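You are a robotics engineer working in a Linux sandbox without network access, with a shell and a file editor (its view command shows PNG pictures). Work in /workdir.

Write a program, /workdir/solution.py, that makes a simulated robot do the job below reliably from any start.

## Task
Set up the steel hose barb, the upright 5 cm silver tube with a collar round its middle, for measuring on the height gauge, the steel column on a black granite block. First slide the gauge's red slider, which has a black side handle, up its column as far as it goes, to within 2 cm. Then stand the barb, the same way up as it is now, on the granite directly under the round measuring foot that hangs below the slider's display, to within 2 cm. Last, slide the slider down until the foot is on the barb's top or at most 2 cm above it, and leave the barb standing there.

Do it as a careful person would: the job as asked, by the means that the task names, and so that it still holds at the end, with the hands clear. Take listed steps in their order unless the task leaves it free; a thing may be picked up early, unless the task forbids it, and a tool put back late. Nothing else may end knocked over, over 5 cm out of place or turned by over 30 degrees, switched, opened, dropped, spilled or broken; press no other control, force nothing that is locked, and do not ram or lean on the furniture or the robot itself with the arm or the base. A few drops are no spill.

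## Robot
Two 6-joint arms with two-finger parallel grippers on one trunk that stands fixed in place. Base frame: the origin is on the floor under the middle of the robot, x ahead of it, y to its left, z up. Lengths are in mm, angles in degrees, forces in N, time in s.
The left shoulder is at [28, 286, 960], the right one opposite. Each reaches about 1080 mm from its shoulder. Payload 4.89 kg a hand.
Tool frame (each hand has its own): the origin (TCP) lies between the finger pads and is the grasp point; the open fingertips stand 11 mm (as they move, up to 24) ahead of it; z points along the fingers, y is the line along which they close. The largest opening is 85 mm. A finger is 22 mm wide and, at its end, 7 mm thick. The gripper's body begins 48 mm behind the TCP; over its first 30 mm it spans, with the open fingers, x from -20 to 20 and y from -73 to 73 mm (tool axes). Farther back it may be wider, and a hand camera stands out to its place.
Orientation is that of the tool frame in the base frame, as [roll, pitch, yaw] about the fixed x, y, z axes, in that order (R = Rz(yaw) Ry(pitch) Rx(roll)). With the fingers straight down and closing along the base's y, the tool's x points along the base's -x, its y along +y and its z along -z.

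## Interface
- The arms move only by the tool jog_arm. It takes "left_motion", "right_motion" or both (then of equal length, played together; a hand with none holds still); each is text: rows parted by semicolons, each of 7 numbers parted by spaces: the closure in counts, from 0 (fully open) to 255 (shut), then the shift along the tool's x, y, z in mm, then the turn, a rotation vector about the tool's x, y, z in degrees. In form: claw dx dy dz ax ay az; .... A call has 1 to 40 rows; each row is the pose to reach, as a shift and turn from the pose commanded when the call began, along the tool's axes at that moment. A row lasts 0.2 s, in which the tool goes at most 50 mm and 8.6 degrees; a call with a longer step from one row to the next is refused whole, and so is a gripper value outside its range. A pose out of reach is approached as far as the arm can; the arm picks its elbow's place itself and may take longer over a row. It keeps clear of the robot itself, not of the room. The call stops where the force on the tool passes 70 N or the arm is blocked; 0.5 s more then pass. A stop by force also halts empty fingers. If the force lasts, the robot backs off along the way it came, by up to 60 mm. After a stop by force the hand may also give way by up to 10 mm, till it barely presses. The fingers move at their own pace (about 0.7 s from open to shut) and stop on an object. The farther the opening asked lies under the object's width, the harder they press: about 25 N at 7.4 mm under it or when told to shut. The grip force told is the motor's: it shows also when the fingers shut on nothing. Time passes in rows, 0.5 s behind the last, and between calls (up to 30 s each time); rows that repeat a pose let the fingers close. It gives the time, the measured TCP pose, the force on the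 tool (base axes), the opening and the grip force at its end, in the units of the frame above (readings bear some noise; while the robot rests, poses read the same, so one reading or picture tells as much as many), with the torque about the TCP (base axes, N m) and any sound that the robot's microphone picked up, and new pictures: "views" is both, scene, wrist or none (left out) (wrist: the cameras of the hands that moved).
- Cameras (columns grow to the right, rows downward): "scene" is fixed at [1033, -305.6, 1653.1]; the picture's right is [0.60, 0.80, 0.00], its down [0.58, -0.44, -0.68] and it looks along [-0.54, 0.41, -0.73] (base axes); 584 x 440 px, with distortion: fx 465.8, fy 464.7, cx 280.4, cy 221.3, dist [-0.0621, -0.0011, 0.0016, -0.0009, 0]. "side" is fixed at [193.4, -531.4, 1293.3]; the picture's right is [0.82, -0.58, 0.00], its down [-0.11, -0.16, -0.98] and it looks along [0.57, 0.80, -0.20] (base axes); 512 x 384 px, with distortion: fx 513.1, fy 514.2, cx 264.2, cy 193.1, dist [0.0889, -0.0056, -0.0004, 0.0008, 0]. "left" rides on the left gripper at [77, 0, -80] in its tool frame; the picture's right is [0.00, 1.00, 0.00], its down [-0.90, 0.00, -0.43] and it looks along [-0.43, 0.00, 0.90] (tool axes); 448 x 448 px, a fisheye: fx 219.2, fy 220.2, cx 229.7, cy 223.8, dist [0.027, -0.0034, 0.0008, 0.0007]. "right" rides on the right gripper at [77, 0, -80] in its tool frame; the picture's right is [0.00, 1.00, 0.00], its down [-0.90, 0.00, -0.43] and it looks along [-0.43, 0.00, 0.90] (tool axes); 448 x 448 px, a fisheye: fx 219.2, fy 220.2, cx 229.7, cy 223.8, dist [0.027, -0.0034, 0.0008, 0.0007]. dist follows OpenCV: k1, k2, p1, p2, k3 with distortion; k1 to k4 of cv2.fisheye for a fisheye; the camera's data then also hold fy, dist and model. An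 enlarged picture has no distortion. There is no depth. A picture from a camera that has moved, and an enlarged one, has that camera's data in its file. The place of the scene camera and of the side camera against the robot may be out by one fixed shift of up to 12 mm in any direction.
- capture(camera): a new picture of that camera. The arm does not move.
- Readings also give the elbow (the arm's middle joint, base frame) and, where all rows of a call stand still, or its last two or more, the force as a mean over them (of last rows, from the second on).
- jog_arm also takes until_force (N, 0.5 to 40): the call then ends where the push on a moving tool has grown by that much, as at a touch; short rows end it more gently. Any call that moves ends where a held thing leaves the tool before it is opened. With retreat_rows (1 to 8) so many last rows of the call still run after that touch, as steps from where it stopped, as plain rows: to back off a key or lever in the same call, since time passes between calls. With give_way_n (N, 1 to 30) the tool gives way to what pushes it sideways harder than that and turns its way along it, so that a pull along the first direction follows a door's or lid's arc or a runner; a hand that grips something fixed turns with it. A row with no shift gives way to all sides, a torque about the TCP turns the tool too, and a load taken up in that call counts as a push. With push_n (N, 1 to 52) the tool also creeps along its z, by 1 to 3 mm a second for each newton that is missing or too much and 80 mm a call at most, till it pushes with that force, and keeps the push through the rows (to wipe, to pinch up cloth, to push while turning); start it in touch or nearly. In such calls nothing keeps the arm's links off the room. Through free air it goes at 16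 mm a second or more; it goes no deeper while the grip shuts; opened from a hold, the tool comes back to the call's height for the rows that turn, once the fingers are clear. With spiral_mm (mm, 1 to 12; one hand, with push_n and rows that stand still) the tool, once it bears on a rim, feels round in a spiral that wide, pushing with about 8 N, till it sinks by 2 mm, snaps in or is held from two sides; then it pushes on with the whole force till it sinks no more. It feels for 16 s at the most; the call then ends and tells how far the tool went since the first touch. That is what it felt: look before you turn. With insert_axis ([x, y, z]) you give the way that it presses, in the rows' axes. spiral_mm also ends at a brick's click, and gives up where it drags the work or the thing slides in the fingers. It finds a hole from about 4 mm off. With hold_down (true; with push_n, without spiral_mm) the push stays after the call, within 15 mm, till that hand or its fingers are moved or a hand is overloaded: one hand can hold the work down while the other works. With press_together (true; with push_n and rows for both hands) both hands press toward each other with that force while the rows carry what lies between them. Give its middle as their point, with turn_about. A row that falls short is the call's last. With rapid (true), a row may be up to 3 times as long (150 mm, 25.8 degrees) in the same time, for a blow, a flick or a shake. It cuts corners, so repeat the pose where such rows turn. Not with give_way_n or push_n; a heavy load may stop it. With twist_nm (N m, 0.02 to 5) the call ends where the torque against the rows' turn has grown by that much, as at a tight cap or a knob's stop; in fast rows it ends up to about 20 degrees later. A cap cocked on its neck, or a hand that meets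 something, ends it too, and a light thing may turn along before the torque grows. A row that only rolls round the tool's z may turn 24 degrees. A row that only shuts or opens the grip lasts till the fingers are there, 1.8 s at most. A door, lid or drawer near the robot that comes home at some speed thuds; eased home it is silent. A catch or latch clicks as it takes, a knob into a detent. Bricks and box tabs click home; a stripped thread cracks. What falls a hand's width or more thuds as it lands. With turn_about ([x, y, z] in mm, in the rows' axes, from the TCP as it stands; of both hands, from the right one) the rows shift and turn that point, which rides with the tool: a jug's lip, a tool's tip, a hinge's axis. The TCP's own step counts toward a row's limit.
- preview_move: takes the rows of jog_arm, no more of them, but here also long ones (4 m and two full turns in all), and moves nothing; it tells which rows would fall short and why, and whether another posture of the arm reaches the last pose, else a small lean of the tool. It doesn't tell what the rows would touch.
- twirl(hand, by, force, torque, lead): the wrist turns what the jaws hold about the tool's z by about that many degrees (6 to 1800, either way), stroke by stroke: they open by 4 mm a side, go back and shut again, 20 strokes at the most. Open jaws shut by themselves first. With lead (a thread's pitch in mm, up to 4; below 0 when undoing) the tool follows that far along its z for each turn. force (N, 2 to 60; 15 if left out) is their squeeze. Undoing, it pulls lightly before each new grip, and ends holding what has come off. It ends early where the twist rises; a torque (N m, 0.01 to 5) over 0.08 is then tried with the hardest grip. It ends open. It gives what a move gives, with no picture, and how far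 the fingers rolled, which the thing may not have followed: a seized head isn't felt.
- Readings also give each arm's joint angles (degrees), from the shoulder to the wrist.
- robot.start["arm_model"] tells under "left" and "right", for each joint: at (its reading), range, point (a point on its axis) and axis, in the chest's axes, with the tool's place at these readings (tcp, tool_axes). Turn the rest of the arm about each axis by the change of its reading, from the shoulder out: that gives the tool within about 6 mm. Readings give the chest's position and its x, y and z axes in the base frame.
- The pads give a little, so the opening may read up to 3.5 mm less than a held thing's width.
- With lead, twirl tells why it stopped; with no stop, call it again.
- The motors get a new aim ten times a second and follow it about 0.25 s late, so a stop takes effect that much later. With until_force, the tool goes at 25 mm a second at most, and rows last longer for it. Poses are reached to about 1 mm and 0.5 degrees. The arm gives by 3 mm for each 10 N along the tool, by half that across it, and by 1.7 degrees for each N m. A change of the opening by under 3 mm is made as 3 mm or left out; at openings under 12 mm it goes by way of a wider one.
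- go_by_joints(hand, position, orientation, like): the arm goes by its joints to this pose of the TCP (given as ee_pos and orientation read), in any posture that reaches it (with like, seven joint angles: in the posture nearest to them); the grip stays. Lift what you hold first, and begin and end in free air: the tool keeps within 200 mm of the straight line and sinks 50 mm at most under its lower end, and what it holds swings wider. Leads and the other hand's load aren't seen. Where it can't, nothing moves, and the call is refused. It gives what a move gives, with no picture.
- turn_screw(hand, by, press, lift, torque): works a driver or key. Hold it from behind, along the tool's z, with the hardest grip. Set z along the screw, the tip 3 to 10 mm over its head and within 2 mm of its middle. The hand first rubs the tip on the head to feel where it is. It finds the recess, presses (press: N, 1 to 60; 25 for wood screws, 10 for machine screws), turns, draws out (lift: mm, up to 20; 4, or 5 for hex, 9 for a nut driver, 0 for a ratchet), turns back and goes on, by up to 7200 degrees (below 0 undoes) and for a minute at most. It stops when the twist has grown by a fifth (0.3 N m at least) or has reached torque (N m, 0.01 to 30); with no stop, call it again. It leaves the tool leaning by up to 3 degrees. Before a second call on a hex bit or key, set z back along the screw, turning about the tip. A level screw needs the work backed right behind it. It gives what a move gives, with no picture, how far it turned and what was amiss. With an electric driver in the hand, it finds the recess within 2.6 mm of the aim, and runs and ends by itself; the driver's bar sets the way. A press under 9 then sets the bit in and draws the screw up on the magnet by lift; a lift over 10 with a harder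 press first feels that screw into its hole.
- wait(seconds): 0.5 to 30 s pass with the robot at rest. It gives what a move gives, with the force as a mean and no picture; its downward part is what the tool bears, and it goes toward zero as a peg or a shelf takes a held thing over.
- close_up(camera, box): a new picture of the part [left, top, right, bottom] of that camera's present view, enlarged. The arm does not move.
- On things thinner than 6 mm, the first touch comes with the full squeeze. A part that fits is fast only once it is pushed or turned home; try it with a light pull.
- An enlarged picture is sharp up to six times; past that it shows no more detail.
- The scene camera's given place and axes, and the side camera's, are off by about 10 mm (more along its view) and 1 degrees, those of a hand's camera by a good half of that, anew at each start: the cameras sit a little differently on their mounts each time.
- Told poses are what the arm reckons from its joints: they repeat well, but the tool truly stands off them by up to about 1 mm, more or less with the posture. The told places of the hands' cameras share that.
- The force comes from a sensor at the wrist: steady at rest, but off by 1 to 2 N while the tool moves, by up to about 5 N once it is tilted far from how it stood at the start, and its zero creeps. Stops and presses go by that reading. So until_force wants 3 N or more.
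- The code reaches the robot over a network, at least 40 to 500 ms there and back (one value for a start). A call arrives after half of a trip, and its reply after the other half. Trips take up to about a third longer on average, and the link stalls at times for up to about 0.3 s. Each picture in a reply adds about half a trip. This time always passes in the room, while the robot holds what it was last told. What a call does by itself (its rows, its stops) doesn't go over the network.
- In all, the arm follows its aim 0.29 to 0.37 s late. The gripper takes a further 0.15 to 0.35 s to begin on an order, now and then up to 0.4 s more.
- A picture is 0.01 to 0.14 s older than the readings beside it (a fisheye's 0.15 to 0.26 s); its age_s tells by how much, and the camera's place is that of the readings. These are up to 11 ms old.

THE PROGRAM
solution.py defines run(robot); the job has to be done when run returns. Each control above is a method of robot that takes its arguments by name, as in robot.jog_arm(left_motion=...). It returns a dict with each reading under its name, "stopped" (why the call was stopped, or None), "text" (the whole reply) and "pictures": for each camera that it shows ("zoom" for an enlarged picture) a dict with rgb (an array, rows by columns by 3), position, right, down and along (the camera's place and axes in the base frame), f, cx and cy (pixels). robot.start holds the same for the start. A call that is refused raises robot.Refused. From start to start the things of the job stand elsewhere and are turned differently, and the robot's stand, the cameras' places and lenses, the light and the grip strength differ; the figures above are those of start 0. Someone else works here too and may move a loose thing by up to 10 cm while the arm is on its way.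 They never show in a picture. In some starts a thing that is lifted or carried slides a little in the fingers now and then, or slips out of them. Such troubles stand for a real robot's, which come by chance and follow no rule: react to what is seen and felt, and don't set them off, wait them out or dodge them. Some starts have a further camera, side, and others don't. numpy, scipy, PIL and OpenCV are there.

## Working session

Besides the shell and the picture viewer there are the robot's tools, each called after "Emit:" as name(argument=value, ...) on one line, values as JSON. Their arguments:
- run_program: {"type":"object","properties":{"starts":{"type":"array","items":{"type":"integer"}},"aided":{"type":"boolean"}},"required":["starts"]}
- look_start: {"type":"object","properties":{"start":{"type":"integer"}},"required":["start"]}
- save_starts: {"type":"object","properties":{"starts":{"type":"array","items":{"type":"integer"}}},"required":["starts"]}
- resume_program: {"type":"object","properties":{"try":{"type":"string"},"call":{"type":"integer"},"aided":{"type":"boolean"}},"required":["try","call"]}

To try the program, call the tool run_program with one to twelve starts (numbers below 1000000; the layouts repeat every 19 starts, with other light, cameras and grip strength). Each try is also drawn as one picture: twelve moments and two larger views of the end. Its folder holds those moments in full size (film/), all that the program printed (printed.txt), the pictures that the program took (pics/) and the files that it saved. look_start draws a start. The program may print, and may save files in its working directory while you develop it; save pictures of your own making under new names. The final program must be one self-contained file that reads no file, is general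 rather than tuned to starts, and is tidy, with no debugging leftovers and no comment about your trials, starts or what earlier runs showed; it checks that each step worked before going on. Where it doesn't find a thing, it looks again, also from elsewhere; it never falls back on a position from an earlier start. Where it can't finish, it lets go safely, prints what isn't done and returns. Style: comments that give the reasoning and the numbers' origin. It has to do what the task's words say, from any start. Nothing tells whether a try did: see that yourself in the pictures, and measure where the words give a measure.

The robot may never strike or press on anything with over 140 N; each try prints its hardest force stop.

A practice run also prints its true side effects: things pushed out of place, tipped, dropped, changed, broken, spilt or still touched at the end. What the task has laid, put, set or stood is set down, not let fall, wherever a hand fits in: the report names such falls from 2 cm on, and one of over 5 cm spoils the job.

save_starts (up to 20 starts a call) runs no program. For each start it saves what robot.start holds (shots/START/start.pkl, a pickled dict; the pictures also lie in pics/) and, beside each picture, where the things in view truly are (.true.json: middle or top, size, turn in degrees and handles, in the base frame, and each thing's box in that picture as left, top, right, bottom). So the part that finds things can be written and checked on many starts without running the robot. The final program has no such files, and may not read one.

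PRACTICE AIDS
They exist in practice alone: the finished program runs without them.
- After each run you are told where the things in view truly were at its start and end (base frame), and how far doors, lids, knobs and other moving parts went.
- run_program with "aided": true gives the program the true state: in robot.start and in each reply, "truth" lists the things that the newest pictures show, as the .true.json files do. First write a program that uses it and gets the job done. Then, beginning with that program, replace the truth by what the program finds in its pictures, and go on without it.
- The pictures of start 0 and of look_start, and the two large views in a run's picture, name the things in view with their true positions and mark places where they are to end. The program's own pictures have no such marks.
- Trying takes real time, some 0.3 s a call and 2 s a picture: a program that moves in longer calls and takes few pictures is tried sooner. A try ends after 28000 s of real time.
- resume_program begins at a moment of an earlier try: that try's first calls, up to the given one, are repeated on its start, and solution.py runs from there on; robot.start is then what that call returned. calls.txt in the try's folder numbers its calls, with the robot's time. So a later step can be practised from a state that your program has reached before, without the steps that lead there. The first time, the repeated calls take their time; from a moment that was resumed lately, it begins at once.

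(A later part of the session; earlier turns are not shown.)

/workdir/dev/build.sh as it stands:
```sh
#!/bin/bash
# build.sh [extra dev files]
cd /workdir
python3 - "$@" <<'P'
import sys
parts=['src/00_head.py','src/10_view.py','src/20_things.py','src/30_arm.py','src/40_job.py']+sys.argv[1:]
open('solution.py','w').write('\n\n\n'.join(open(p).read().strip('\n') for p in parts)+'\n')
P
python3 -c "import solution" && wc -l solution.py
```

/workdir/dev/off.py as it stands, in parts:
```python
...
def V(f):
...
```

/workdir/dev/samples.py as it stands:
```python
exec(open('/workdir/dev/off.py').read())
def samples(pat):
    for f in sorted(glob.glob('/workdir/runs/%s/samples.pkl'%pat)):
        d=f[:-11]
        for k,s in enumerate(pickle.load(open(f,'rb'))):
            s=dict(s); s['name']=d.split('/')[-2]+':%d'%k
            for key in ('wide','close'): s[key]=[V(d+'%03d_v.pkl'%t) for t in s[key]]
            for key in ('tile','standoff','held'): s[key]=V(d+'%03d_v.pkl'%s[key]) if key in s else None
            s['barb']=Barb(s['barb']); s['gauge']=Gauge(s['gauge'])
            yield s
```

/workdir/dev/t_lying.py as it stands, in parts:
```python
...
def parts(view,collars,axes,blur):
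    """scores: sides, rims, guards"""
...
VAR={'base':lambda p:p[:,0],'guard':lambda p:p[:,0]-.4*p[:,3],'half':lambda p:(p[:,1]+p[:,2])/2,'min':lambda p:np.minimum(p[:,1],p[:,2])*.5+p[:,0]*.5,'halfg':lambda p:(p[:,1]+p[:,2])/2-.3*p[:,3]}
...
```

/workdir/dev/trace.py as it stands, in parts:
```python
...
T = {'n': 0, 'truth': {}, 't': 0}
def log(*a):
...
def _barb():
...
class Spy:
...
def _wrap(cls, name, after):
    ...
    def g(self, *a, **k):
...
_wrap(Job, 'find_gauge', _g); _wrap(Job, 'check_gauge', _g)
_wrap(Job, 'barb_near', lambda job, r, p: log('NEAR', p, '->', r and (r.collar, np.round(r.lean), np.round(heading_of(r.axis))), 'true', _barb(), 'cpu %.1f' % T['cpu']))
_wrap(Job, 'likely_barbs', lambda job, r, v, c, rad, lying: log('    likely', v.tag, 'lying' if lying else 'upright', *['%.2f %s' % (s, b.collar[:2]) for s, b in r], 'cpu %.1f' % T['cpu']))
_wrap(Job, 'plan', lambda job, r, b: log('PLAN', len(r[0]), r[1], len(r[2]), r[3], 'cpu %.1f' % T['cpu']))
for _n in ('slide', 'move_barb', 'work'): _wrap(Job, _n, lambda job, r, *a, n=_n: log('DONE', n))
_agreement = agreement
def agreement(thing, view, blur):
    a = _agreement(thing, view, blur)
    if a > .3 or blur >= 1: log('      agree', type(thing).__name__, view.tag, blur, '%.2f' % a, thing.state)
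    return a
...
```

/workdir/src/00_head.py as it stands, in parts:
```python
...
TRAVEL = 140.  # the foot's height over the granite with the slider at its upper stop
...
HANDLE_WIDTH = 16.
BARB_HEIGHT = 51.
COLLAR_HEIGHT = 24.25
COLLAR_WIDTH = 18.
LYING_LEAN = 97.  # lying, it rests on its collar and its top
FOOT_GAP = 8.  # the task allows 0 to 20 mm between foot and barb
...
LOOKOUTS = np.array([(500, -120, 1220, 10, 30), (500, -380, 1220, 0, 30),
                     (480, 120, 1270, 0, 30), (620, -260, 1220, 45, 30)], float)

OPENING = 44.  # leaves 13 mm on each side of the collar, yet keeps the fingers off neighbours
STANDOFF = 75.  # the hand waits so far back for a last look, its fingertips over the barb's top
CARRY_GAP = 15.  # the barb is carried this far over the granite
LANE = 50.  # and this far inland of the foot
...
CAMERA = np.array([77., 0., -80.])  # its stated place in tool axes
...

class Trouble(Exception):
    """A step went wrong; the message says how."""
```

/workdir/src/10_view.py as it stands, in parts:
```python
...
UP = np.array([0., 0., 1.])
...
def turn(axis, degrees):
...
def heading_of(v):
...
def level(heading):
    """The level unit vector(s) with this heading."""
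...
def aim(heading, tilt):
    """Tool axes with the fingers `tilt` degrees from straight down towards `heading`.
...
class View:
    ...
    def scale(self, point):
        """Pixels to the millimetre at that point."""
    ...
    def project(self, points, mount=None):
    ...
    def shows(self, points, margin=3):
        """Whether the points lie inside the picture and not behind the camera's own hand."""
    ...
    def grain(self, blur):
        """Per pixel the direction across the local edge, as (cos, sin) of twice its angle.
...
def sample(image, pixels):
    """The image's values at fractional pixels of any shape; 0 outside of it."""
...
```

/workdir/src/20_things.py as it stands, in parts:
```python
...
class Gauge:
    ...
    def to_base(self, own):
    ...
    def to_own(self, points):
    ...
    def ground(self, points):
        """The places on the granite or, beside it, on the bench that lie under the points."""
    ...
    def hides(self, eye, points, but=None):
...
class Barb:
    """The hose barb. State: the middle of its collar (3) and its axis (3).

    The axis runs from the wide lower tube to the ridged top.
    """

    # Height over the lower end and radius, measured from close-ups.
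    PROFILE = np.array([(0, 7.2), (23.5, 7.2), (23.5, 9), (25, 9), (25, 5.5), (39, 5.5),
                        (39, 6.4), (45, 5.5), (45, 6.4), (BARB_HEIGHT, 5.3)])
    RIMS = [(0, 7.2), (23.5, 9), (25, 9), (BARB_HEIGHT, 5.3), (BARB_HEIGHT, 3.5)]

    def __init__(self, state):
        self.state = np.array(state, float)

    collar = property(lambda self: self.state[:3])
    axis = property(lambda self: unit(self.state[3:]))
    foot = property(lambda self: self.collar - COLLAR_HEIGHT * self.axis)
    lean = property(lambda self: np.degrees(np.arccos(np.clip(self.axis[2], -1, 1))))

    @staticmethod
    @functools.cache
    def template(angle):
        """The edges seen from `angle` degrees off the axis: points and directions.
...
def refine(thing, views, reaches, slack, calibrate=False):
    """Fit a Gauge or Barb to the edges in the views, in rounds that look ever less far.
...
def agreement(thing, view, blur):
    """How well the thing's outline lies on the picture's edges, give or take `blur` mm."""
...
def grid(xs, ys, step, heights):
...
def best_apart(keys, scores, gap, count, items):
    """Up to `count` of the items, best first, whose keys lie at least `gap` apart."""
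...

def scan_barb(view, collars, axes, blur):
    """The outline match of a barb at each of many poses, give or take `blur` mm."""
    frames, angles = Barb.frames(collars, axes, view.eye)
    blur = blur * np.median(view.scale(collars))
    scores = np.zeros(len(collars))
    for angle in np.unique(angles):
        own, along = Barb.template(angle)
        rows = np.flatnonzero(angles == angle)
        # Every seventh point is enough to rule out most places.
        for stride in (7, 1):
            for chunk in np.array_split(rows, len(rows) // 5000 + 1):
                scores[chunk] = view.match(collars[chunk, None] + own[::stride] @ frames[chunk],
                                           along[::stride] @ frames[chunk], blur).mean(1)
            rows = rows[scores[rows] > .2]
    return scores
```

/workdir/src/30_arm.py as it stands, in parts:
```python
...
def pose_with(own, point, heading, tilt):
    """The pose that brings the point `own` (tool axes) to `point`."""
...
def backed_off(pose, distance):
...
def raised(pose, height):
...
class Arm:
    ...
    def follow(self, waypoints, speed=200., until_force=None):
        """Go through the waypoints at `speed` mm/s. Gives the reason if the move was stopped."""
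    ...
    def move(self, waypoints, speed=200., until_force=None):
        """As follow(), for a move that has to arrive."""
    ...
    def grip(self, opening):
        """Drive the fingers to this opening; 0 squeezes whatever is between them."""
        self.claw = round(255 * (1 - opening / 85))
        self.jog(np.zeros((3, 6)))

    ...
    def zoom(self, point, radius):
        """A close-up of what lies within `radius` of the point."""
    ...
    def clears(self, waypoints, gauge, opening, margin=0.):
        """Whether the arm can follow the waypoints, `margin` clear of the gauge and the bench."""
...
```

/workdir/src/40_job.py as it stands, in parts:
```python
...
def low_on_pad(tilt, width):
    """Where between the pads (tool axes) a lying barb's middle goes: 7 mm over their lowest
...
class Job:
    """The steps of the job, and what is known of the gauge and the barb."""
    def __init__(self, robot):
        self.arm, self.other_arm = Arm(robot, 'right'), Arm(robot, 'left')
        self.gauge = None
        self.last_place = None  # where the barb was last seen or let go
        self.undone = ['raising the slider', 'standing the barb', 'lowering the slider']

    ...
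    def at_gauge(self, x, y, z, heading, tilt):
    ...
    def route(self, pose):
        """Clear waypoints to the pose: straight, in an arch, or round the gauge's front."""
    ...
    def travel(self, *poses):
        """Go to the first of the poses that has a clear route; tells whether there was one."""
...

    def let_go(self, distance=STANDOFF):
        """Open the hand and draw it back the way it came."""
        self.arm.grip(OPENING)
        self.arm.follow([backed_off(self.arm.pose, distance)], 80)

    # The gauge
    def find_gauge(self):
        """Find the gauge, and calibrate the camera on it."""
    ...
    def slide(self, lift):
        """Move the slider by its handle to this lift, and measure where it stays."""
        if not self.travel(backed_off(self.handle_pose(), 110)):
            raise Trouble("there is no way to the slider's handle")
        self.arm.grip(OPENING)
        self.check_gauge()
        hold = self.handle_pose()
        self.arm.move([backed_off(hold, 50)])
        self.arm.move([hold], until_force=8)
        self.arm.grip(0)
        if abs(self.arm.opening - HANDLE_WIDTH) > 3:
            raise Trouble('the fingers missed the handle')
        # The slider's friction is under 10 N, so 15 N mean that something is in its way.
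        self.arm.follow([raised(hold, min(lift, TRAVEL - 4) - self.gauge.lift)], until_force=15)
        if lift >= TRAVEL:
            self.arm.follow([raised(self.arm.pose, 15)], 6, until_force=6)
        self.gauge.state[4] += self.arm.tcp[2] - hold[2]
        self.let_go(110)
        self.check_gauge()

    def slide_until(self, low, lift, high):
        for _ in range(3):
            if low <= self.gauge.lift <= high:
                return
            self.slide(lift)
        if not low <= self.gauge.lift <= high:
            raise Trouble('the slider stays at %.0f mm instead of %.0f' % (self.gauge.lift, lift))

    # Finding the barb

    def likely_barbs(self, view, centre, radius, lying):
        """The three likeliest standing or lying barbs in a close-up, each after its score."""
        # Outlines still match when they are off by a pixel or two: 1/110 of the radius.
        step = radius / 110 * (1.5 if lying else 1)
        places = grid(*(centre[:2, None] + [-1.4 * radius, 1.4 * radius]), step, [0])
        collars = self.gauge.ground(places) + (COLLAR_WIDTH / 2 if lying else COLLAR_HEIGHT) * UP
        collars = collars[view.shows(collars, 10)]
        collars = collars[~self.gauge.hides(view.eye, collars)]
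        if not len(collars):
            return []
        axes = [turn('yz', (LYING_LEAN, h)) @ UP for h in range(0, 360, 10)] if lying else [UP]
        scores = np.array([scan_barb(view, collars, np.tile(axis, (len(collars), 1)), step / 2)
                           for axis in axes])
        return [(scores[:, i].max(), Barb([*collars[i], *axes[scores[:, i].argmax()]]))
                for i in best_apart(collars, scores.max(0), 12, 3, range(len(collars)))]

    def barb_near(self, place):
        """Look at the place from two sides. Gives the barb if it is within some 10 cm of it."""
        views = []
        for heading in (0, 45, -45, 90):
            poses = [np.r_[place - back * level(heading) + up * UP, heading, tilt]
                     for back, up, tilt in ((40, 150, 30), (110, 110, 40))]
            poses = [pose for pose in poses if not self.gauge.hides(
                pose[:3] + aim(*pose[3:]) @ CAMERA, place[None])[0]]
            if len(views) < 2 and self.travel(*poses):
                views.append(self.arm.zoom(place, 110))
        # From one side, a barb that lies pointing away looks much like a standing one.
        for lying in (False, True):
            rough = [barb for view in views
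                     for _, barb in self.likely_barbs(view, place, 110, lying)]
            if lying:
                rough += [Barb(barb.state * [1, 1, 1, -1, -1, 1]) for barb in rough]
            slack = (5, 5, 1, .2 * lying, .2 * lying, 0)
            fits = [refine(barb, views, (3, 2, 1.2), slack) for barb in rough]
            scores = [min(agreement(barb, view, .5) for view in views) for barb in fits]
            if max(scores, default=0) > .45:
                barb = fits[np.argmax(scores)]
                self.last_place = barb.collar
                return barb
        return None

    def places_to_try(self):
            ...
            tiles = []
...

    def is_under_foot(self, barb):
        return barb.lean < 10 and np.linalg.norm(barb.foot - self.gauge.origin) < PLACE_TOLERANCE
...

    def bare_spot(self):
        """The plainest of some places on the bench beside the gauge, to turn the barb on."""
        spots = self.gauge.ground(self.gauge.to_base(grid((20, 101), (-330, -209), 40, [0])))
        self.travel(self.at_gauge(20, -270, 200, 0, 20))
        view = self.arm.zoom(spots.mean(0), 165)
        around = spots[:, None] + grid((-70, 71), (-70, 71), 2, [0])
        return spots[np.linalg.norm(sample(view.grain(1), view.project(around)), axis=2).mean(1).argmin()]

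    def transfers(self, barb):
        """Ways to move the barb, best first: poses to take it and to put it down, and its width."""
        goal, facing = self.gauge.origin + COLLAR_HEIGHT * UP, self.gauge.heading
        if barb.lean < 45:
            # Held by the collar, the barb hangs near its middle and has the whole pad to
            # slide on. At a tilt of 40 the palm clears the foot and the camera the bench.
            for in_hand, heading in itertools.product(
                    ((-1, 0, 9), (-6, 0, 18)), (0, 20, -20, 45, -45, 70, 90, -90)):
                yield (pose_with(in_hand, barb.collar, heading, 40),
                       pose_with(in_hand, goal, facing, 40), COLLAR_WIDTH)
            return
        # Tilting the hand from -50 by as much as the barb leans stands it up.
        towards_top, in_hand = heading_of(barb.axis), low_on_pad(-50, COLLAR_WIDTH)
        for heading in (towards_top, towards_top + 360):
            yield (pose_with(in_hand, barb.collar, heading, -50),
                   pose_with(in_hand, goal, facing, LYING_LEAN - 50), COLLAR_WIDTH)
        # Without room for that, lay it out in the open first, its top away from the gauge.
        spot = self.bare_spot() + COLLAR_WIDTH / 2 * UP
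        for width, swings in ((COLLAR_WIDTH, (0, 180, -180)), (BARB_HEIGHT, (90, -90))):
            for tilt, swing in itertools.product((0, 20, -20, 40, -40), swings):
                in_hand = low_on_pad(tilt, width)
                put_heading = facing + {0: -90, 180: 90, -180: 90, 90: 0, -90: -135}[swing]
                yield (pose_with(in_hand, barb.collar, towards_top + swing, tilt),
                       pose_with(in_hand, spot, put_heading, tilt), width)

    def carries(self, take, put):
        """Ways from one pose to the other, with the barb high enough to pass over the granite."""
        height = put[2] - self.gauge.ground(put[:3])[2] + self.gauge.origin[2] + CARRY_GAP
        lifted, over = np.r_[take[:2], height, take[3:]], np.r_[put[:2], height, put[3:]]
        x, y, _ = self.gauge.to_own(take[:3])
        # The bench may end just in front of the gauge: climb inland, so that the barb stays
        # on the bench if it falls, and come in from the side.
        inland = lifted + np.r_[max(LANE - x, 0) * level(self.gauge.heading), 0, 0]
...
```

```bash
cd /workdir && cat > dev/t_close.py <<'E'
exec(open('/workdir/dev/t_lying.py').read().split("if __name__")[0])
def fine(views,g,centre,blur,f):
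    out=[]
    for lying in (False,True):
        c=g.ground(grid(*(centre[:2,None]+[-20,20]),1.,[0]))+(9 if lying else COLLAR_HEIGHT)*UP
        C=[];A=[];S=[]
        for ax in ([turn('yz',(97,h))@UP for h in range(0,360,5)] if lying else [UP]):
            a=np.tile(ax,(len(c),1)); C.append(c);A.append(a);S.append(np.mean([scan_barb(v,c,a,blur) for v in views],0))
        C,A,S=np.vstack(C),np.vstack(A),np.concatenate(S)
        for i in best_apart(np.c_[C,15*A],S,4,4,range(len(S))):
            b=refine(Barb([*C[i],*A[i]]),views,(1.5,1,.7),(3,3,.7,.1*lying,.1*lying,0))
            out.append((b,S[i],*[np.mean([parts(v,b.collar[None],b.axis[None],bl)[0] for v in views],0) for bl in (.25,)]))
    return out
for s in samples(sys.argv[1]):
    t0=time.time(); b=s['barb']; R=fine(s['close'],s['gauge'],b.collar+[3,-4,0],.5,None)
    ok=[r for r in R if np.linalg.norm(r[0].collar-b.collar)<3 and r[0].axis@b.axis>.97]; no=[r for r in R if r not in ok]
    print(s['name'],'L' if b.lean>45 else 'U','scan %.2f/%.2f'%tuple(max([r[1] for r in x],default=0) for x in (ok,no)),*['%s %.2f/%.2f'%(k,*[max([f(r[2][None])[0] for r in x],default=0) for x in (ok,no)]) for k,f in VAR.items()],'%.1fs'%(time.time()-t0),ok[0][0].collar+1.25*ok[0][0].axis-s['truth'][0] if ok else '',sep=' | ')
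E
time python3 dev/t_close.py '010_start*'
```

```text
010_start2:0 | U | scan 0.71/0.25 | base 0.71/0.17 | guard 0.69/0.14 | half 0.68/0.19 | min 0.64/0.14 | halfg 0.67/0.17 | 1.2s | [-0.11 -0.21  0.64]
010_start2:1 | L | scan 0.67/0.43 | base 0.72/0.39 | guard 0.69/0.36 | half 0.72/0.41 | min 0.64/0.36 | halfg 0.70/0.38 | 1.1s | [ 0.27 -0.23  0.7 ]
010_start2:2 | L | scan 0.71/0.54 | base 0.75/0.49 | guard 0.73/0.48 | half 0.74/0.46 | min 0.70/0.42 | halfg 0.72/0.45 | 1.3s | [ 0.01 -0.1   0.48]
010_start2:3 | L | scan 0.71/0.59 | base 0.79/0.53 | guard 0.79/0.51 | half 0.78/0.50 | min 0.77/0.45 | halfg 0.78/0.48 | 1.1s | [-0.27 -0.23  1.33]
010_start2:4 | L | scan 0.77/0.49 | base 0.81/0.46 | guard 0.80/0.45 | half 0.80/0.41 | min 0.79/0.34 | halfg 0.80/0.40 | 1.0s | [-0.43  0.2   0.74]
010_start2:5 | L | scan 0.76/0.54 | base 0.83/0.47 | guard 0.82/0.46 | half 0.83/0.44 | min 0.81/0.38 | halfg 0.82/0.43 | 1.1s | [-0.08  0.95  0.58]
010_start2:6 | L | scan 0.70/0.58 | base 0.77/0.50 | guard 0.76/0.48 | half 0.75/0.48 | min 0.72/0.45 | halfg 0.74/0.48 | 1.1s | [0.32 0.39 0.54]
010_start3:0 | U | scan 0.79/0.23 | base 0.80/0.13 | guard 0.73/0.11 | half 0.80/0.14 | min 0.79/0.10 | halfg 0.74/0.13 | 1.0s | [-0.1  -0.05 -0.48]
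010_start3:1 | L | scan 0.77/0.51 | base 0.79/0.47 | guard 0.77/0.46 | half 0.76/0.45 | min 0.70/0.38 | halfg 0.75/0.44 | 1.1s | [ 0.11 -0.35 -0.04]
010_start3:2 | L | scan 0.75/0.53 | base 0.79/0.45 | guard 0.78/0.44 | half 0.78/0.45 | min 0.73/0.38 | halfg 0.77/0.42 | 1.1s | [-0.69 -0.49  0.37]
010_start3:3 | L | scan 0.73/0.55 | base 0.82/0.51 | guard 0.80/0.50 | half 0.80/0.51 | min 0.75/0.49 | halfg 0.79/0.50 | 1.2s | [-0.64 -0.64  0.75]
010_start3:4 | L | scan 0.74/0.49 | base 0.80/0.39 | guard 0.79/0.38 | half 0.77/0.38 | min 0.71/0.32 | halfg 0.76/0.36 | 1.3s | [ 0.71 -0.17 -0.35]
010_start3:5 | L | scan 0.66/0.33 | base 0.73/0.27 | guard 0.71/0.24 | half 0.73/0.27 | min 0.70/0.23 | halfg 0.72/0.25 | 1.2s | [-0.45 -0.69 -0.21]
010_start3:6 | L | scan 0.68/0.48 | base 0.80/0.38 | guard 0.79/0.37 | half 0.80/0.37 | min 0.73/0.34 | halfg 0.80/0.37 | 1.2s | [-0.   -0.37  0.25]
010_start9:0 | U | scan 0.67/0.24 | base 0.68/0.17 | guard 0.62/0.16 | half 0.69/0.19 | min 0.67/0.16 | halfg 0.64/0.16 | 1.0s | [-0.33  0.84 -1.28]
010_start9:1 | L | scan 0.67/0.50 | base 0.68/0.42 | guard 0.67/0.41 | half 0.67/0.43 | min 0.64/0.40 | halfg 0.66/0.42 | 1.0s | [ 0.21  1.09 -0.79]
010_start9:2 | L | scan 0.69/0.52 | base 0.73/0.44 | guard 0.72/0.43 | half 0.71/0.42 | min 0.63/0.36 | halfg 0.70/0.42 | 1.3s | [-0.11  1.27 -0.45]
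010_start9:3 | L | scan 0.60/0.48 | base 0.68/0.44 | guard 0.65/0.41 | half 0.69/0.43 | min 0.62/0.41 | halfg 0.66/0.42 | 1.0s | [ 0.15  1.14 -1.16]
010_start9:4 | L | scan 0.72/0.61 | base 0.72/0.55 | guard 0.72/0.54 | half 0.69/0.52 | min 0.60/0.46 | halfg 0.68/0.52 | 1.1s | [-0.33  0.67 -0.48]
010_start9:5 | L | scan 0.58/0.49 | base 0.61/0.43 | guard 0.60/0.42 | half 0.61/0.41 | min 0.58/0.38 | halfg 0.60/0.40 | 1.0s | [-0.23  0.37 -0.78]
010_start9:6 | L | scan 0.71/0.50 | base 0.74/0.45 | guard 0.73/0.45 | half 0.72/0.43 | min 0.66/0.39 | halfg 0.71/0.43 | 1.4s | [-0.41  1.04 -0.48]
real	0m24.440s
user	0m24.084s
sys	0m0.540s
```

```bash
cd /workdir && grep -h "follow [3-6] .*in hand" runs/010_start*/log.txt | grep -v "left the tool" | sed 's/.*\] w /w /' | awk 'NR%2==1' | head -30
cat > /tmp/a.py <<'E'
exec(open('/workdir/dev/samples.py').read())
def shifted(b,v,bl):
    return max(agreement(Barb(b.state+np.r_[r*level(a),0,0,0]),v,bl) for r in (12,25,35) for a in range(0,360,30))
for s in samples('010*'):
    if s['standoff'] is not None: print(s['name'],round(s['barb'].lean),['%.2f/%.2f'%(agreement(s['barb'],s['standoff'],bl),shifted(s['barb'],s['standoff'],bl)) for bl in (.4,.7,1)]) if s['barb'].lean<45 or s['name'][-1] in '12' else 0
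for r in ('008_start0','009_start1','009_start2','009_start21','009_start23','009_start25','009_start26'):
    v=V('/workdir/runs/%s/014_v.pkl'%r); b=Barb([*v.p['args'][0],0,0,1]); print(r,['%.2f/%.2f'%(agreement(b,v,bl),shifted(b,v,bl)) for bl in (.4,.7,1)])
E
python3 /tmp/a.py
```

```text
w 17.8  barb ([631.0, 149.0, 947.0], 0, 58.0) in hand [-2.4 -0.8  8.8]
w 18.1  barb ([633.0, -154.0, 892.0], 56, 133.0) in hand [-7.6 -0.5 17.6]
w 18.1  barb ([726.0, -27.0, 892.0], 104, 66.0) in hand [-1.7 -0.9 17.6]
w 18.1  barb ([630.0, 150.0, 947.0], 2, -131.0) in hand [-7.9 -0.6 17.5]
w 18.1  barb ([630.0, 150.0, 946.0], 1, -136.0) in hand [-7.1 -0.3 18.9]
w 18.1  barb ([746.0, -17.0, 893.0], 45, -18.0) in hand [-7.1  0.3 18.4]
w 17.6  barb ([759.0, -85.0, 903.0], 75, -155.0) in hand [-2.  -0.5  7.6]
w 17.9  barb ([775.0, -48.0, 892.0], 45, -122.0) in hand [-7.1 -0.4 17.9]
w 17.9  barb ([740.0, 13.0, 892.0], 53, -88.0) in hand [-6.4  0.3 17.5]
w 17.9  barb ([692.0, -78.0, 891.0], 56, 51.0) in hand [-8.1  0.1 18.3]
w 17.6  barb ([710.0, -312.0, 892.0], 113, -76.0) in hand [-1.2  0.1 17.6]
w 17.9  barb ([743.0, -101.0, 893.0], 95, 173.0) in hand [-1.9  0.1 17. ]
w 17.9  barb ([668.0, -259.0, 893.0], 45, -136.0) in hand [-7.6 -0.2 17.1]
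w 17.6  barb ([632.0, -14.0, 902.0], 43, -99.0) in hand [-2.5 -0.6  7.4]
w 18.0  barb ([778.0, -102.0, 890.0], 74, -155.0) in hand [-7.2  0.2 17.3]
w 18.0  barb ([685.0, -102.0, 891.0], 63, -10.0) in hand [-6.1 -0.8 17.1]
w 17.6  barb ([742.0, -9.0, 893.0], 98, -155.0) in hand [-1.3 -0.3 15.8]
w 18.0  barb ([733.0, -303.0, 891.0], 63, -100.0) in hand [-7.1 -0.9 16.5]
w 18.0  barb ([711.0, 77.0, 890.0], 63, -102.0) in hand [-8.4 -0.6 16.9]
w 17.6  barb ([665.0, -104.0, 892.0], 71, 108.0) in hand [ 6.8 -0.5 18. ]
010_start2:0 0 ['0.54/0.19', '0.46/0.19', '0.37/0.17']
010_start2:1 97 ['0.64/0.14', '0.68/0.19', '0.65/0.24']
010_start2:2 96 ['0.64/0.23', '0.63/0.31', '0.59/0.38']
010_start3:0 0 ['0.64/0.26', '0.65/0.29', '0.61/0.32']
010_start3:1 97 ['0.64/0.18', '0.66/0.27', '0.62/0.35']
010_start3:2 96 ['0.71/0.16', '0.69/0.15', '0.64/0.17']
010_start9:0 0 ['0.66/0.27', '0.60/0.31', '0.55/0.35']
010_start9:1 96 ['0.50/0.28', '0.55/0.33', '0.56/0.36']
010_start9:2 96 ['0.73/0.17', '0.71/0.21', '0.66/0.25']
008_start0 ['0.66/0.26', '0.61/0.30', '0.56/0.31']
009_start1 ['0.69/0.23', '0.67/0.24', '0.62/0.28']
009_start2 ['0.60/0.26', '0.49/0.25', '0.38/0.19']
009_start21 ['0.54/0.31', '0.45/0.27', '0.37/0.18']
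009_start23 ['0.75/0.30', '0.69/0.31', '0.61/0.33']
009_start25 ['0.73/0.29', '0.67/0.32', '0.60/0.36']
009_start26 ['0.71/0.27', '0.67/0.29', '0.61/0.30']
```

```bash
cd /workdir && python3 - <<'E'
p='src/20_things.py'; s=open(p).read()
a=s.index('def scan_barb')
s=s[:a]+'''def scan_barb(view, collars, axes, blur):
    """The outline match of a barb at each of many poses, give or take `blur` mm."""
    frames, angles = Barb.frames(collars, axes, view.eye)
    blur = blur * np.median(view.scale(collars))

    def match(rows, own, along):
        return np.vstack([view.match(collars[part, None] + own @ frames[part],
                                     along @ frames[part], blur)
                          for part in np.array_split(rows, len(rows) // 5000 + 1)])

    scores = np.zeros(len(collars))
    for angle in np.unique(angles):
        own, along = Barb.template(angle)
        rows = np.flatnonzero(angles == angle)
        # Every seventh point is enough to rule out most places.
        rows = rows[match(rows, own[::7], along[::7]).mean(1) > .2]
        if len(rows):
            # Edges that run on past the barb's ends belong to something longer, like a tray.
            running_on = match(rows, Barb.BEYOND, UP[None]).clip(0).mean(1)
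            scores[rows] = match(rows, own, along).mean(1) - .4 * running_on
    return scores


def likely_barbs(views, gauge, centre, radius, step, lying):
    """The likeliest standing or lying barbs within `radius` of the centre, after their scores."""
    places = gauge.ground(grid(*(centre[:2, None] + [-radius, radius]), step, [0]))
    collars = places + (COLLAR_WIDTH / 2 if lying else COLLAR_HEIGHT) * UP
    shown = [view.shows(collars, 10) & ~gauge.hides(view.eye, collars) for view in views]
    # A turn of 6 degrees moves the barb's ends by 2.7 mm, so they are off by 1.3 at the most.
    headings = np.arange(0, 360, 6 * step)
    axes = np.array([turn('yz', (LYING_LEAN, h)) @ UP for h in headings] if lying else [UP])
    scores = np.zeros((len(collars), len(axes)))
    for (view, rows), k in itertools.product(zip(views, shown), range(len(axes))):
        if rows.any():
            scores[rows, k] += scan_barb(view, collars[rows], np.tile(axes[k], (rows.sum(), 1)),
                                         step / 2)
    scores /= np.maximum(np.sum(shown, 0), 1)[:, None]
    places, turns = np.nonzero(scores > .25)
    states = np.c_[collars[places], axes[turns]]
    # Close up, other fits of the same thing are worth trying; from afar, other things are.
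    keys = states * [1, 1, 1, 15, 15, 15]
    return [(scores[places[k], turns[k]], Barb(states[k]))
            for k in best_apart(keys, scores[places, turns], radius / 6, 4, range(len(keys)))]


def best_barb(views, gauge, place):
    """The barb that close-ups show within 3 cm of the place, or None."""
    fits = [refine(rough, views, (1.5, 1, .7), (3, 3, .7, .1 * lying, .1 * lying, 0))
            for lying in (False, True)
            for _, rough in likely_barbs(views, gauge, place, 30, 1., lying)]
    scores = [np.mean([agreement(fit, view, .25) for view in views]) for fit in fits]
    return fits[np.argmax(scores)] if max(scores, default=0) > BARB_MATCH else None
'''
s=s.replace('''(BARB_HEIGHT, 3.5)]
''','''(BARB_HEIGHT, 3.5)]
    BEYOND = np.array([(side * r, 0, way * h) for side in (1, -1) for h in (30, 34, 38, 42)
                       for way, r in ((-1, 7.2), (1, 6.))])  # where its sides would run on
''')
open(p,'w').write(s)
p='src/00_head.py'; s=open(p).read()
s=s.replace("\n\n\nclass Trouble","\nBARB_MATCH = .48  # an outline fits its thing with 0.6 to 0.9, and other things with up to 0.4\n\n\nclass Trouble",1)
open(p,'w').write(s)

p='src/40_job.py'; s=open(p).read()
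a=s.index('    # Finding the barb'); b=s.index('    def is_under_foot')
s=s[:a]+'''    # Finding the barb

    def views_of(self, place, radius):
        """Close-ups of the place from two sides: from one alone, a barb that lies pointing
        away looks much like a standing one."""
        views = []
        for heading in (0, 45, -45, 90):
            poses = [np.r_[place - back * level(heading) + up * UP, heading, tilt]
                     for back, up, tilt in ((40, 150, 30), (110, 110, 40))]
            poses = [pose for pose in poses if not self.gauge.hides(
                pose[:3] + aim(*pose[3:]) @ CAMERA, place[None])[0]]
            if len(views) < 2 and self.travel(*poses):
                views.append(self.arm.zoom(place, radius))
        return views

    def inspect(self, place):
        views = self.views_of(place, 55)
        return best_barb(views, self.gauge, place) if views else None

    def sightings(self, areas, radius):
        """Places where something looks like the barb from here, also when enlarged.

        Each area is a centre and the views of what lies within `radius` of it.
        """
        lookout = self.arm.pose
        for lying in (False, True):
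            # Seen aslant, a close-up reaches farther than its radius.
            found = [(score, barb.collar) for centre, views in areas for score, barb in
                     likely_barbs(views, self.gauge, centre, 1.4 * radius, radius / 100, lying)
                     if score > .35]
            if not found:
                continue
            scores, places = map(np.array, zip(*found))
            for place in best_apart(places, scores, 25, 6 if lying else 2, places):
                if np.linalg.norm(self.arm.tcp - lookout[:3]) > 10:
                    self.travel(lookout)
                barb = best_barb([self.arm.zoom(place, 55)], self.gauge, place)
                if barb:
                    yield barb.collar

    def places_to_try(self):
        """Where the barb may be: where it was, near there, or anywhere the lookouts show."""
        if self.last_place is not None:
            yield self.last_place
            views = self.views_of(self.last_place, 140)
            yield from self.sightings([(self.last_place, views)] if views else [], 140)
        for lookout in LOOKOUTS:
            if self.travel(lookout):
                centres = [self.gauge.ground(lookout[:3] + turn('z', lookout[3]) @ (ahead, left, 0))
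                           for ahead in (110, 320) for left in (-260, -30, 200)]
                yield from self.sightings([(c, [self.arm.zoom(c, 165)]) for c in centres], 165)

    def find_barb(self):
        barb = next(filter(None, map(self.inspect, self.places_to_try())), None)
        if barb is None:
            raise Trouble('the barb was not found')
        self.last_place = barb.collar
        return barb

    def is_still_there(self, barb):
        """A quick look from where the hand is and, if that leaves a doubt, a thorough one."""
        if agreement(barb, self.arm.zoom(barb.collar, 45), .4) > .35:
            return True
        again = self.inspect(barb.collar)
        return bool(again) and np.linalg.norm(again.foot - barb.foot) < 3

'''+s[b:]
a=s.index('    def bare_spot'); 
s=s[:a]+'''    def bare_spot(self):
        """The plainest of some places on the bench beside the gauge, to turn the barb on."""
        spots = self.gauge.ground(self.gauge.to_base(grid((LANE, 101), (-360, -199), 40, [0])))
        self.travel(self.at_gauge(20, -280, 200, 0, 20))
        view = self.arm.zoom(spots.mean(0), 165)
        around = spots[:, None] + grid((-70, 71), (-70, 71), 2, [0])
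        edges = np.linalg.norm(sample(view.grain(1), view.project(around)), axis=2)
        return spots[np.where(edges > 0, edges, 1).mean(1).argmin()]

    def transfers(self, barb):
        """Ways to move the barb, best first: poses to take it and to put it down, and its width."""
        goal, facing = self.gauge.origin + COLLAR_HEIGHT * UP, self.gauge.heading
        if barb.lean < 45:
            # Held by the collar, the barb hangs near its middle and has the whole pad to
            # slide on. At a tilt of 40 the palm clears the foot and the camera the bench.
            for in_hand, heading in itertools.product(
                    ((-1, 0, 9), (-6, 0, 18)), (0, 20, -20, 45, -45, 70, 90, -90)):
                yield (pose_with(in_hand, barb.collar, heading, 40),
                       pose_with(in_hand, goal, facing, 40), COLLAR_WIDTH)
            return
        # Taken from the side of its top, it stands once the hand has tilted by its lean.
        towards_top = heading_of(barb.axis)
        for tilt, swing in itertools.product((-50, -42, -35), (0, 360)):
            in_hand = low_on_pad(tilt, COLLAR_WIDTH)
            yield (pose_with(in_hand, barb.collar, towards_top + swing, tilt),
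                   pose_with(in_hand, goal, facing, tilt + LYING_LEAN), COLLAR_WIDTH)
        # Without room for that, lay it out in the open first, its top away from the gauge.
        # Where it lies against the granite, the fingers only get at its two ends.
        spot = self.bare_spot() + COLLAR_WIDTH / 2 * UP
        for width, swings in ((COLLAR_WIDTH, ((0, -90), (180, 90), (-180, 90))),
                              (BARB_HEIGHT, ((90, 0), (-90, -135)))):
            for tilt, (swing, heading) in itertools.product((0, 20, -20, 40, -40), swings):
                in_hand = low_on_pad(tilt, width)
                yield (pose_with(in_hand, barb.collar, towards_top + swing, tilt),
                       pose_with(in_hand, spot, facing + heading, tilt), width)

    def carries(self, take, put):
        """Ways from one pose to just over the other, high enough to pass over the granite.

        Each is in two legs, so that the hold can be checked before the barb comes in.
        """
        def spot(x, y, like):
            return np.r_[self.gauge.to_base((x, y, 0))[:2], height, like[3:]]

        below = self.gauge.origin[2] - self.gauge.ground(put[:3])[2]
        height = put[2] + below + CARRY_GAP
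        arrival = [raised(put, below + CARRY_GAP), raised(put, CARRY_GAP)]
        x, y, _ = self.gauge.to_own(take[:3])
        # The bench may end just in front of the gauge. So climb inland, where the barb stays
        # on the bench if it falls, and come in from the granite's side.
        inland = max(x, LANE) if abs(y) > 120 else x
        climb = [raised(take, 6), spot(inland, y, take)]
        if abs(y) > 120 and below < 1:
            entry = [spot(0, -80, put), *arrival]
            yield [*climb, spot(inland, y, put), spot(LANE, -170, put)], entry
            yield [*climb, spot(LANE, -170, put)], entry
        yield climb, arrival
        for aside in (LANE, -40):
            yield [*climb, spot(aside, -200, take), spot(aside, -200, put)], arrival

    def plan(self, barb):
        """The first transfer that is clear, with its carry and the opening to come in with."""
        for take, put, width in self.transfers(barb):
            way = self.route(backed_off(take, STANDOFF))
            for opening in (width + PLAY, width + PLAY / 2):
                if way and self.arm.clears([*way, take], self.gauge, opening):
                    for legs in self.carries(take, put):
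                        if self.arm.clears([*way, take, *legs[0], *legs[1], put], self.gauge, width):
                            return take, put, width, legs, opening
        raise Trouble('there is no way to take the barb where it is')

    def move_barb(self, barb):
        take, put, width, legs, opening = self.plan(barb)
        standoff = backed_off(take, STANDOFF)
        if not self.travel(standoff) or not self.is_still_there(barb):
            raise Trouble('the barb is no longer where it was')
        if np.linalg.norm(self.arm.tcp - standoff[:3]) > 10 and not self.travel(standoff):
            raise Trouble('there is no way back to the barb')
        self.arm.grip(opening)
        self.arm.move([take], until_force=5)
        self.arm.grip(0)
        try:
            for leg in legs:
                if abs(self.arm.opening - width) > 3:
                    raise Trouble('the barb is not in the hand as it should be')
                self.arm.move(leg, 150)
        finally:
            self.set_down(put[2] - self.gauge.ground(put[:3])[2])
        self.let_go(opening - width)

    def set_down(self, height):
        """Lower what the hand holds till it touches, which is due with the TCP at this height."""
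        ground = self.gauge.ground(self.arm.tcp)
        self.last_place = ground + COLLAR_HEIGHT * UP
        # An early stop may be the sensor's noise: then go on once more.
        for _ in range(2):
            if self.arm.opening > 4 and self.arm.tcp[2] > ground[2] + height + 4:
                self.arm.follow([np.r_[ground + (height - 8) * UP, self.arm.pose[3:]]],
                                10, until_force=3.5)

    # The whole

    def work(self):
        """Do the job, or what is left of it."""
        self.undone = 'raising the slider, standing the barb and lowering the slider'
        if self.gauge is None:
            self.find_gauge()
        self.slide_until(TRAVEL - 6, TRAVEL, np.inf)

        self.undone = 'standing the barb and lowering the slider'
        barb = self.find_barb()
        # A fallen barb may take two moves; two more are allowed for putting it right.
        for _ in range(4):
            if not self.is_under_foot(barb):
                self.move_barb(barb)
                barb = self.find_barb()
        if not self.is_under_foot(barb):
            raise Trouble('the barb does not stay standing under the foot')

        self.undone = 'lowering the slider onto the standing barb'
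        self.slide_until(BARB_HEIGHT + 3, BARB_HEIGHT + FOOT_GAP, BARB_HEIGHT + 14)
        if not self.is_still_there(barb):
            raise Trouble('the barb is no longer under the foot')


def run(robot):
    job = Job(robot)
    job.other_arm.follow([np.r_[400, 460, 1280, job.other_arm.pose[3:]]])
    for _ in range(ATTEMPTS):
        try:
            job.work()
            print('Done: the barb stands under the foot, %.0f mm below it.'
                  % (job.gauge.lift - BARB_HEIGHT))
            return
        except Trouble as trouble:
            print('Trouble: %s.' % trouble)
            job.let_go()
    print('Not done: %s.' % job.undone)
'''
s=s.replace('''    def let_go(self, distance=STANDOFF):
        """Open the hand and draw it back the way it came."""
        self.arm.grip(OPENING)
        self.arm.follow([backed_off(self.arm.pose, distance)], 80)
''','''    def let_go(self, play=PLAY, distance=STANDOFF):
        """Open the hand and draw it back the way it came."""
        if self.arm.claw == SHUT:
            self.arm.grip(max(self.arm.opening, COLLAR_WIDTH) + play)
        self.arm.follow([backed_off(self.arm.pose, distance)], 80)
''')
s=s.replace("self.arm.grip(OPENING)","self.arm.grip(HANDLE_WIDTH + PLAY)").replace("self.let_go(110)","self.let_go(distance=110)")
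s=s.replace("self.undone = ['raising the slider', 'standing the barb', 'lowering the slider']","self.undone = None")
open(p,'w').write(s)
p='src/00_head.py'; s=open(p).read()
s=s.replace("OPENING = 44.  # leaves 13 mm on each side of the collar, yet keeps the fingers off neighbours","ATTEMPTS = 12\nSHUT = 255  # the closure in counts\nPLAY = 26.  # the hand comes in with 13 mm to spare on each side, little enough to miss neighbours")
open(p,'w').write(s)
p='src/30_arm.py'; s=open(p).read()
s=s.replace("self.claw = round(255 * (1 - opening / 85))","self.claw = round(SHUT * max(1 - opening / 85, 0))")
open(p,'w').write(s)

p='dev/trace.py'; s=open(p).read()
import re
s='\n'.join(l for l in s.split('\n') if not l.startswith(("_wrap(Job, 'barb_near'","_wrap(Job, 'likely_barbs'","_wrap(Job, 'plan'")))
s=s.replace("_agreement = agreement",'''_wrap(Job, 'inspect', lambda job, r, p: log('INSPECT', p, '->', r and (r.collar, np.round(r.lean), np.round(heading_of(r.axis))), 'true', _barb(), 'cpu %.1f' % T['cpu']))
_wrap(Job, 'plan', lambda job, r, b: log('PLAN', r[0], r[1], r[2], [len(x) for x in r[3]], r[4], 'cpu %.1f' % T['cpu']))
_likely, _best = likely_barbs, best_barb
def likely_barbs(views, g, c, rad, step, lying):
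    t0 = time.process_time(); r = _likely(views, g, c, rad, step, lying)
    log('    likely', [v.tag for v in views], 'lying' if lying else 'upright', *['%.2f %s' % (s, b.collar[:2]) for s, b in r], 'cpu %.1f' % (time.process_time() - t0)); return r
def best_barb(views, g, place):
    T['sc'] = []; r = _best(views, g, place); sc = np.reshape(T['sc'], (-1, len(views))).mean(1); b = _barb()
    log('  BEST', [v.tag for v in views], '%.2f' % sc.max(initial=0), place, 'off %.0f' % np.linalg.norm((np.array(b[0]) - place)[:2]) if b else '', r and np.round(r.lean)); return r
_agreement = agreement''')
s=s.replace("    if a > .3 or blur >= 1: log","    T.get('sc', []).append(a)\n    if blur == .4: log('  STILL %.2f' % a)\n    elif isinstance(thing, Gauge): log")
open(p,'w').write(s)
E
cat > dev/sabotage.py <<'E'
# ======== practice harness: after each success, throw the barb down somewhere awkward and let the job recover
import zlib
ZONES = [((-20, 60), (-55, 55)), ((-20, 140), (-100, -86)), ((-20, 140), (-125, -100)), ((120, 170), (-330, -180)), ((60, 125), (-560, -450)), ((-40, 120), (-420, -150))]
ROUNDS = 5
def sabotage(job, rng, barb):
    take, put, width, legs, opening = job.plan(barb)
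    job.travel(backed_off(take, STANDOFF)); job.arm.grip(opening); job.arm.move([take], until_force=5); job.arm.grip(0)
    job.arm.move([raised(take, 15)])
    xs, ys = ZONES[rng.integers(len(ZONES))]
    for n in range(60):
        if n % 20 == 19: xs, ys = ZONES[rng.integers(len(ZONES))]
        p = job.gauge.to_base((rng.uniform(*xs), rng.uniform(*ys), 0))
        pose = np.r_[job.gauge.ground(p) + rng.uniform(38, 55) * UP, rng.uniform(-130, 170), rng.uniform(-40, 10)]
        out = job.at_gauge(0, -200, 70, 0, job.arm.pose[4]); up = np.r_[pose[:2], max(pose[2], out[2] - 15), pose[3:]]
        w = [np.r_[out[:2], job.arm.pose[2:]], np.r_[out[:3], pose[3:]], up, pose]
        if job.arm.clears(w + [backed_off(pose, 75)], job.gauge, 32): break
    else: raise Trouble('no sabotage')
    try: job.arm.move(w, 150); log('SABOTAGE', pose)
    finally: job.last_place = job.gauge.ground(job.arm.tcp) + COLLAR_HEIGHT * UP
    job.let_go(14)
def run(robot):
    robot = Spy(robot); job = Job(robot); rng = np.random.default_rng(zlib.crc32(robot.start['pictures']['right']['rgb'].tobytes()))
    job.other_arm.move([np.r_[400, 460, 1280, job.other_arm.pose[3:]]])
    job.find_gauge(); job.slide(TRAVEL)
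    rounds = troubles = 0
    while troubles < 5:
        try:
            barb = job.find_barb()
            if job.is_under_foot(barb):
                log('RECOVERED', _barb()); troubles = 0; rounds += 1
                if rounds > ROUNDS: break
                sabotage(job, rng, barb)
            else:
                job.move_barb(barb)
        except Trouble as e:
            log('TROUBLE', e); job.let_go(); troubles += 1 + 2 * ('not found' in str(e))
    print('rounds', rounds)
    job.travel(np.array([420., -300, 1250, -80, 75]))
E
dev/build.sh dev/trace.py dev/sabotage.py
```

```text
1155 solution.py
```

Emit:
run_program(starts=[2,5,8,30], aided=true)

```text
start 2: the program ran to its end; ended at 1087 s after 397 calls; force stops 0; side effects: none; picture: runs/011_start2/film.png
truly, at the start (base frame, mm): slider of the height gauge middle [679.0, 148.0, 989.0], slid to 13.9 (shut 140.0, open 0.0); steel hose barb middle [699.0, -373.0, 886.0], turned 58.0 degrees; granite under the gauge's foot top [630.0, 150.0, 905.0], turned -90.0 degrees; on key of the height gauge middle [614.0, 150.0, 973.0], slid to -0.0 (shut 0.0, open 2.0); height gauge middle [660.0, 150.0, 1007.0], turned -90.0 degrees
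truly, at the end (base frame, mm): slider of the height gauge middle [679.0, 148.0, 1115.0], slid to 139.7 (shut 140.0, open 0.0); steel hose barb middle [631.0, 149.0, 931.0], turned -70.0 degrees; granite under the gauge's foot top [630.0, 150.0, 905.0], turned -90.0 degrees; on key of the height gauge middle [614.0, 150.0, 1099.0], slid to -0.0 (shut 0.0, open 2.0)
truly, parts that move: slider of the height gauge slides from 140 (shut) to 0 (open) mm: 13.9 at the start, 13.8 to 140 on the way, 139.7 at the end; on key of the height gauge slides from 0 (shut) to 2 (open) mm: -0 at the start, -0 to -0 on the way, -0 at the end; parts scale tare button slides from 0 (shut) to 2 (open) mm: -0 at the start, -0 to -0 on the way, -0 at the end; arm of the inspection lamp turns from 0 (shut) to 70 (open) degrees: 0 at the start, 0 to 0 on the way, 0 at the end; zero key of the tester slides from 0 (shut) to 2 (open) mm: -0 at the start, -0 to -0 on the way, -0 at the end; lid of the ink pad turns from 0 (shut) to 180 (open) degrees: 180 at the start, 180 to 180 on the way, 180 at the end; ram of the tester slides from 0 (shut) to 76 (open) mm: -0 at the start, -0 to -0 on the way, -0 at the end; power switch of the dryer turns from 9 (shut) to -9 (open) degrees: 9 at the start, 9 to 9 on the way, 9 at the end
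rounds 6

start 5: the program ran to its end; ended at 803 s after 304 calls; force stops 0; side effects: none; picture: runs/011_start5/film.png
truly, at the start (base frame, mm): slider of the height gauge middle [729.0, 148.0, 989.0], slid to 13.9 (shut 140.0, open 0.0); steel hose barb middle [560.0, -95.0, 886.0], turned -78.0 degrees; granite under the gauge's foot top [680.0, 150.0, 905.0], turned -90.0 degrees; on key of the height gauge middle [664.0, 150.0, 973.0], slid to -0.0 (shut 0.0, open 2.0)
truly, at the end (base frame, mm): slider of the height gauge middle [729.0, 148.0, 1115.0], slid to 139.6 (shut 140.0, open 0.0); steel hose barb middle [682.0, 151.0, 931.0], turned 51.0 degrees; granite under the gauge's foot top [680.0, 150.0, 905.0], turned -90.0 degrees; on key of the height gauge middle [665.0, 150.0, 1099.0], slid to -0.0 (shut 0.0, open 2.0)
truly, parts that move: slider of the height gauge slides from 140 (shut) to 0 (open) mm: 13.9 at the start, 13.6 to 140 on the way, 139.6 at the end; on key of the height gauge slides from 0 (shut) to 2 (open) mm: -0 at the start, -0 to -0 on the way, -0 at the end; parts scale tare button slides from 0 (shut) to 2 (open) mm: -0 at the start, -0 to -0 on the way, -0 at the end; arm of the inspection lamp turns from 0 (shut) to 70 (open) degrees: 0 at the start, 0 to 0 on the way, 0 at the end
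rounds 6

start 8: the program ran to its end; ended at 713 s after 258 calls; force stops 0; side effects: none; picture: runs/011_start8/film.png
truly, at the start (base frame, mm): slider of the height gauge middle [729.0, 98.0, 989.0], slid to 13.9 (shut 140.0, open 0.0); steel hose barb middle [806.0, -96.0, 886.0], turned 91.0 degrees; granite under the gauge's foot top [680.0, 100.0, 905.0], turned -90.0 degrees
truly, at the end (base frame, mm): slider of the height gauge middle [729.0, 98.0, 1115.0], slid to 139.5 (shut 140.0, open 0.0); steel hose barb middle [682.0, 99.0, 931.0], turned 95.0 degrees; granite under the gauge's foot top [680.0, 100.0, 905.0], turned -90.0 degrees
truly, parts that move: slider of the height gauge slides from 140 (shut) to 0 (open) mm: 13.9 at the start, 13.7 to 140 on the way, 139.5 at the end; on key of the height gauge slides from 0 (shut) to 2 (open) mm: -0 at the start, -0 to -0 on the way, -0 at the end; parts scale tare button slides from 0 (shut) to 2 (open) mm: -0 at the start, -0 to -0 on the way, -0 at the end; arm of the inspection lamp turns from 0 (shut) to 70 (open) degrees: 0 at the start, 0 to 0 on the way, 0 at the end; zero key of the tester slides from 0 (shut) to 2 (open) mm: -0 at the start, -0 to -0 on the way, -0 at the end; ram of the tester slides from 0 (shut) to 76 (open) mm: -0 at the start, -0 to -0 on the way, -0 at the end; vice screw bar turns from 0 (shut) to 200 (open) degrees: 0 at the start, 0 to 0 on the way, 0 at the end; vice jaw slides from 0 (shut) to 80 (open) mm: 0 at the start, 0 to 0 on the way, 0 at the end
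rounds 6

start 30: the program ran to its end; ended at 639 s after 243 calls; force stops 0; side effects: none; picture: runs/011_start30/film.png
truly, at the start (base frame, mm): slider of the height gauge middle [679.0, 148.0, 989.0], slid to 13.9 (shut 140.0, open 0.0); steel hose barb middle [872.0, -221.0, 886.0], turned 29.0 degrees; granite under the gauge's foot top [630.0, 150.0, 905.0], turned -90.0 degrees; on key of the height gauge middle [614.0, 150.0, 973.0], slid to -0.0 (shut 0.0, open 2.0); height gauge middle [660.0, 150.0, 1007.0], turned -90.0 degrees
truly, at the end (base frame, mm): slider of the height gauge middle [679.0, 148.0, 1115.0], slid to 139.6 (shut 140.0, open 0.0); steel hose barb middle [631.0, 150.0, 931.0], turned 10.0 degrees; granite under the gauge's foot top [630.0, 150.0, 905.0], turned -90.0 degrees; on key of the height gauge middle [614.0, 150.0, 1099.0], slid to -0.0 (shut 0.0, open 2.0)
truly, parts that move: slider of the height gauge slides from 140 (shut) to 0 (open) mm: 13.9 at the start, 13.8 to 140 on the way, 139.6 at the end; on key of the height gauge slides from 0 (shut) to 2 (open) mm: -0 at the start, -0 to -0 on the way, -0 at the end; parts scale tare button slides from 0 (shut) to 2 (open) mm: -0 at the start, -0 to -0 on the way, -0 at the end; arm of the inspection lamp turns from 0 (shut) to 70 (open) degrees: 0 at the start, 0 to 0 on the way, 0 at the end; power switch of the dryer turns from 9 (shut) to -9 (open) degrees: 9 at the start, 9 to 9 on the way, 9 at the end; lid of the ink pad turns from 0 (shut) to 180 (open) degrees: 180 at the start, 180 to 180 on the way, 180 at the end; zero key of the tester slides from 0 (shut) to 2 (open) mm: -0 at the start, -0 to -0 on the way, -0 at the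 end; ram of the tester slides from 0 (shut) to 76 (open) mm: -0 at the start, -0 to -0 on the way, -0 at the end
rounds 6
```

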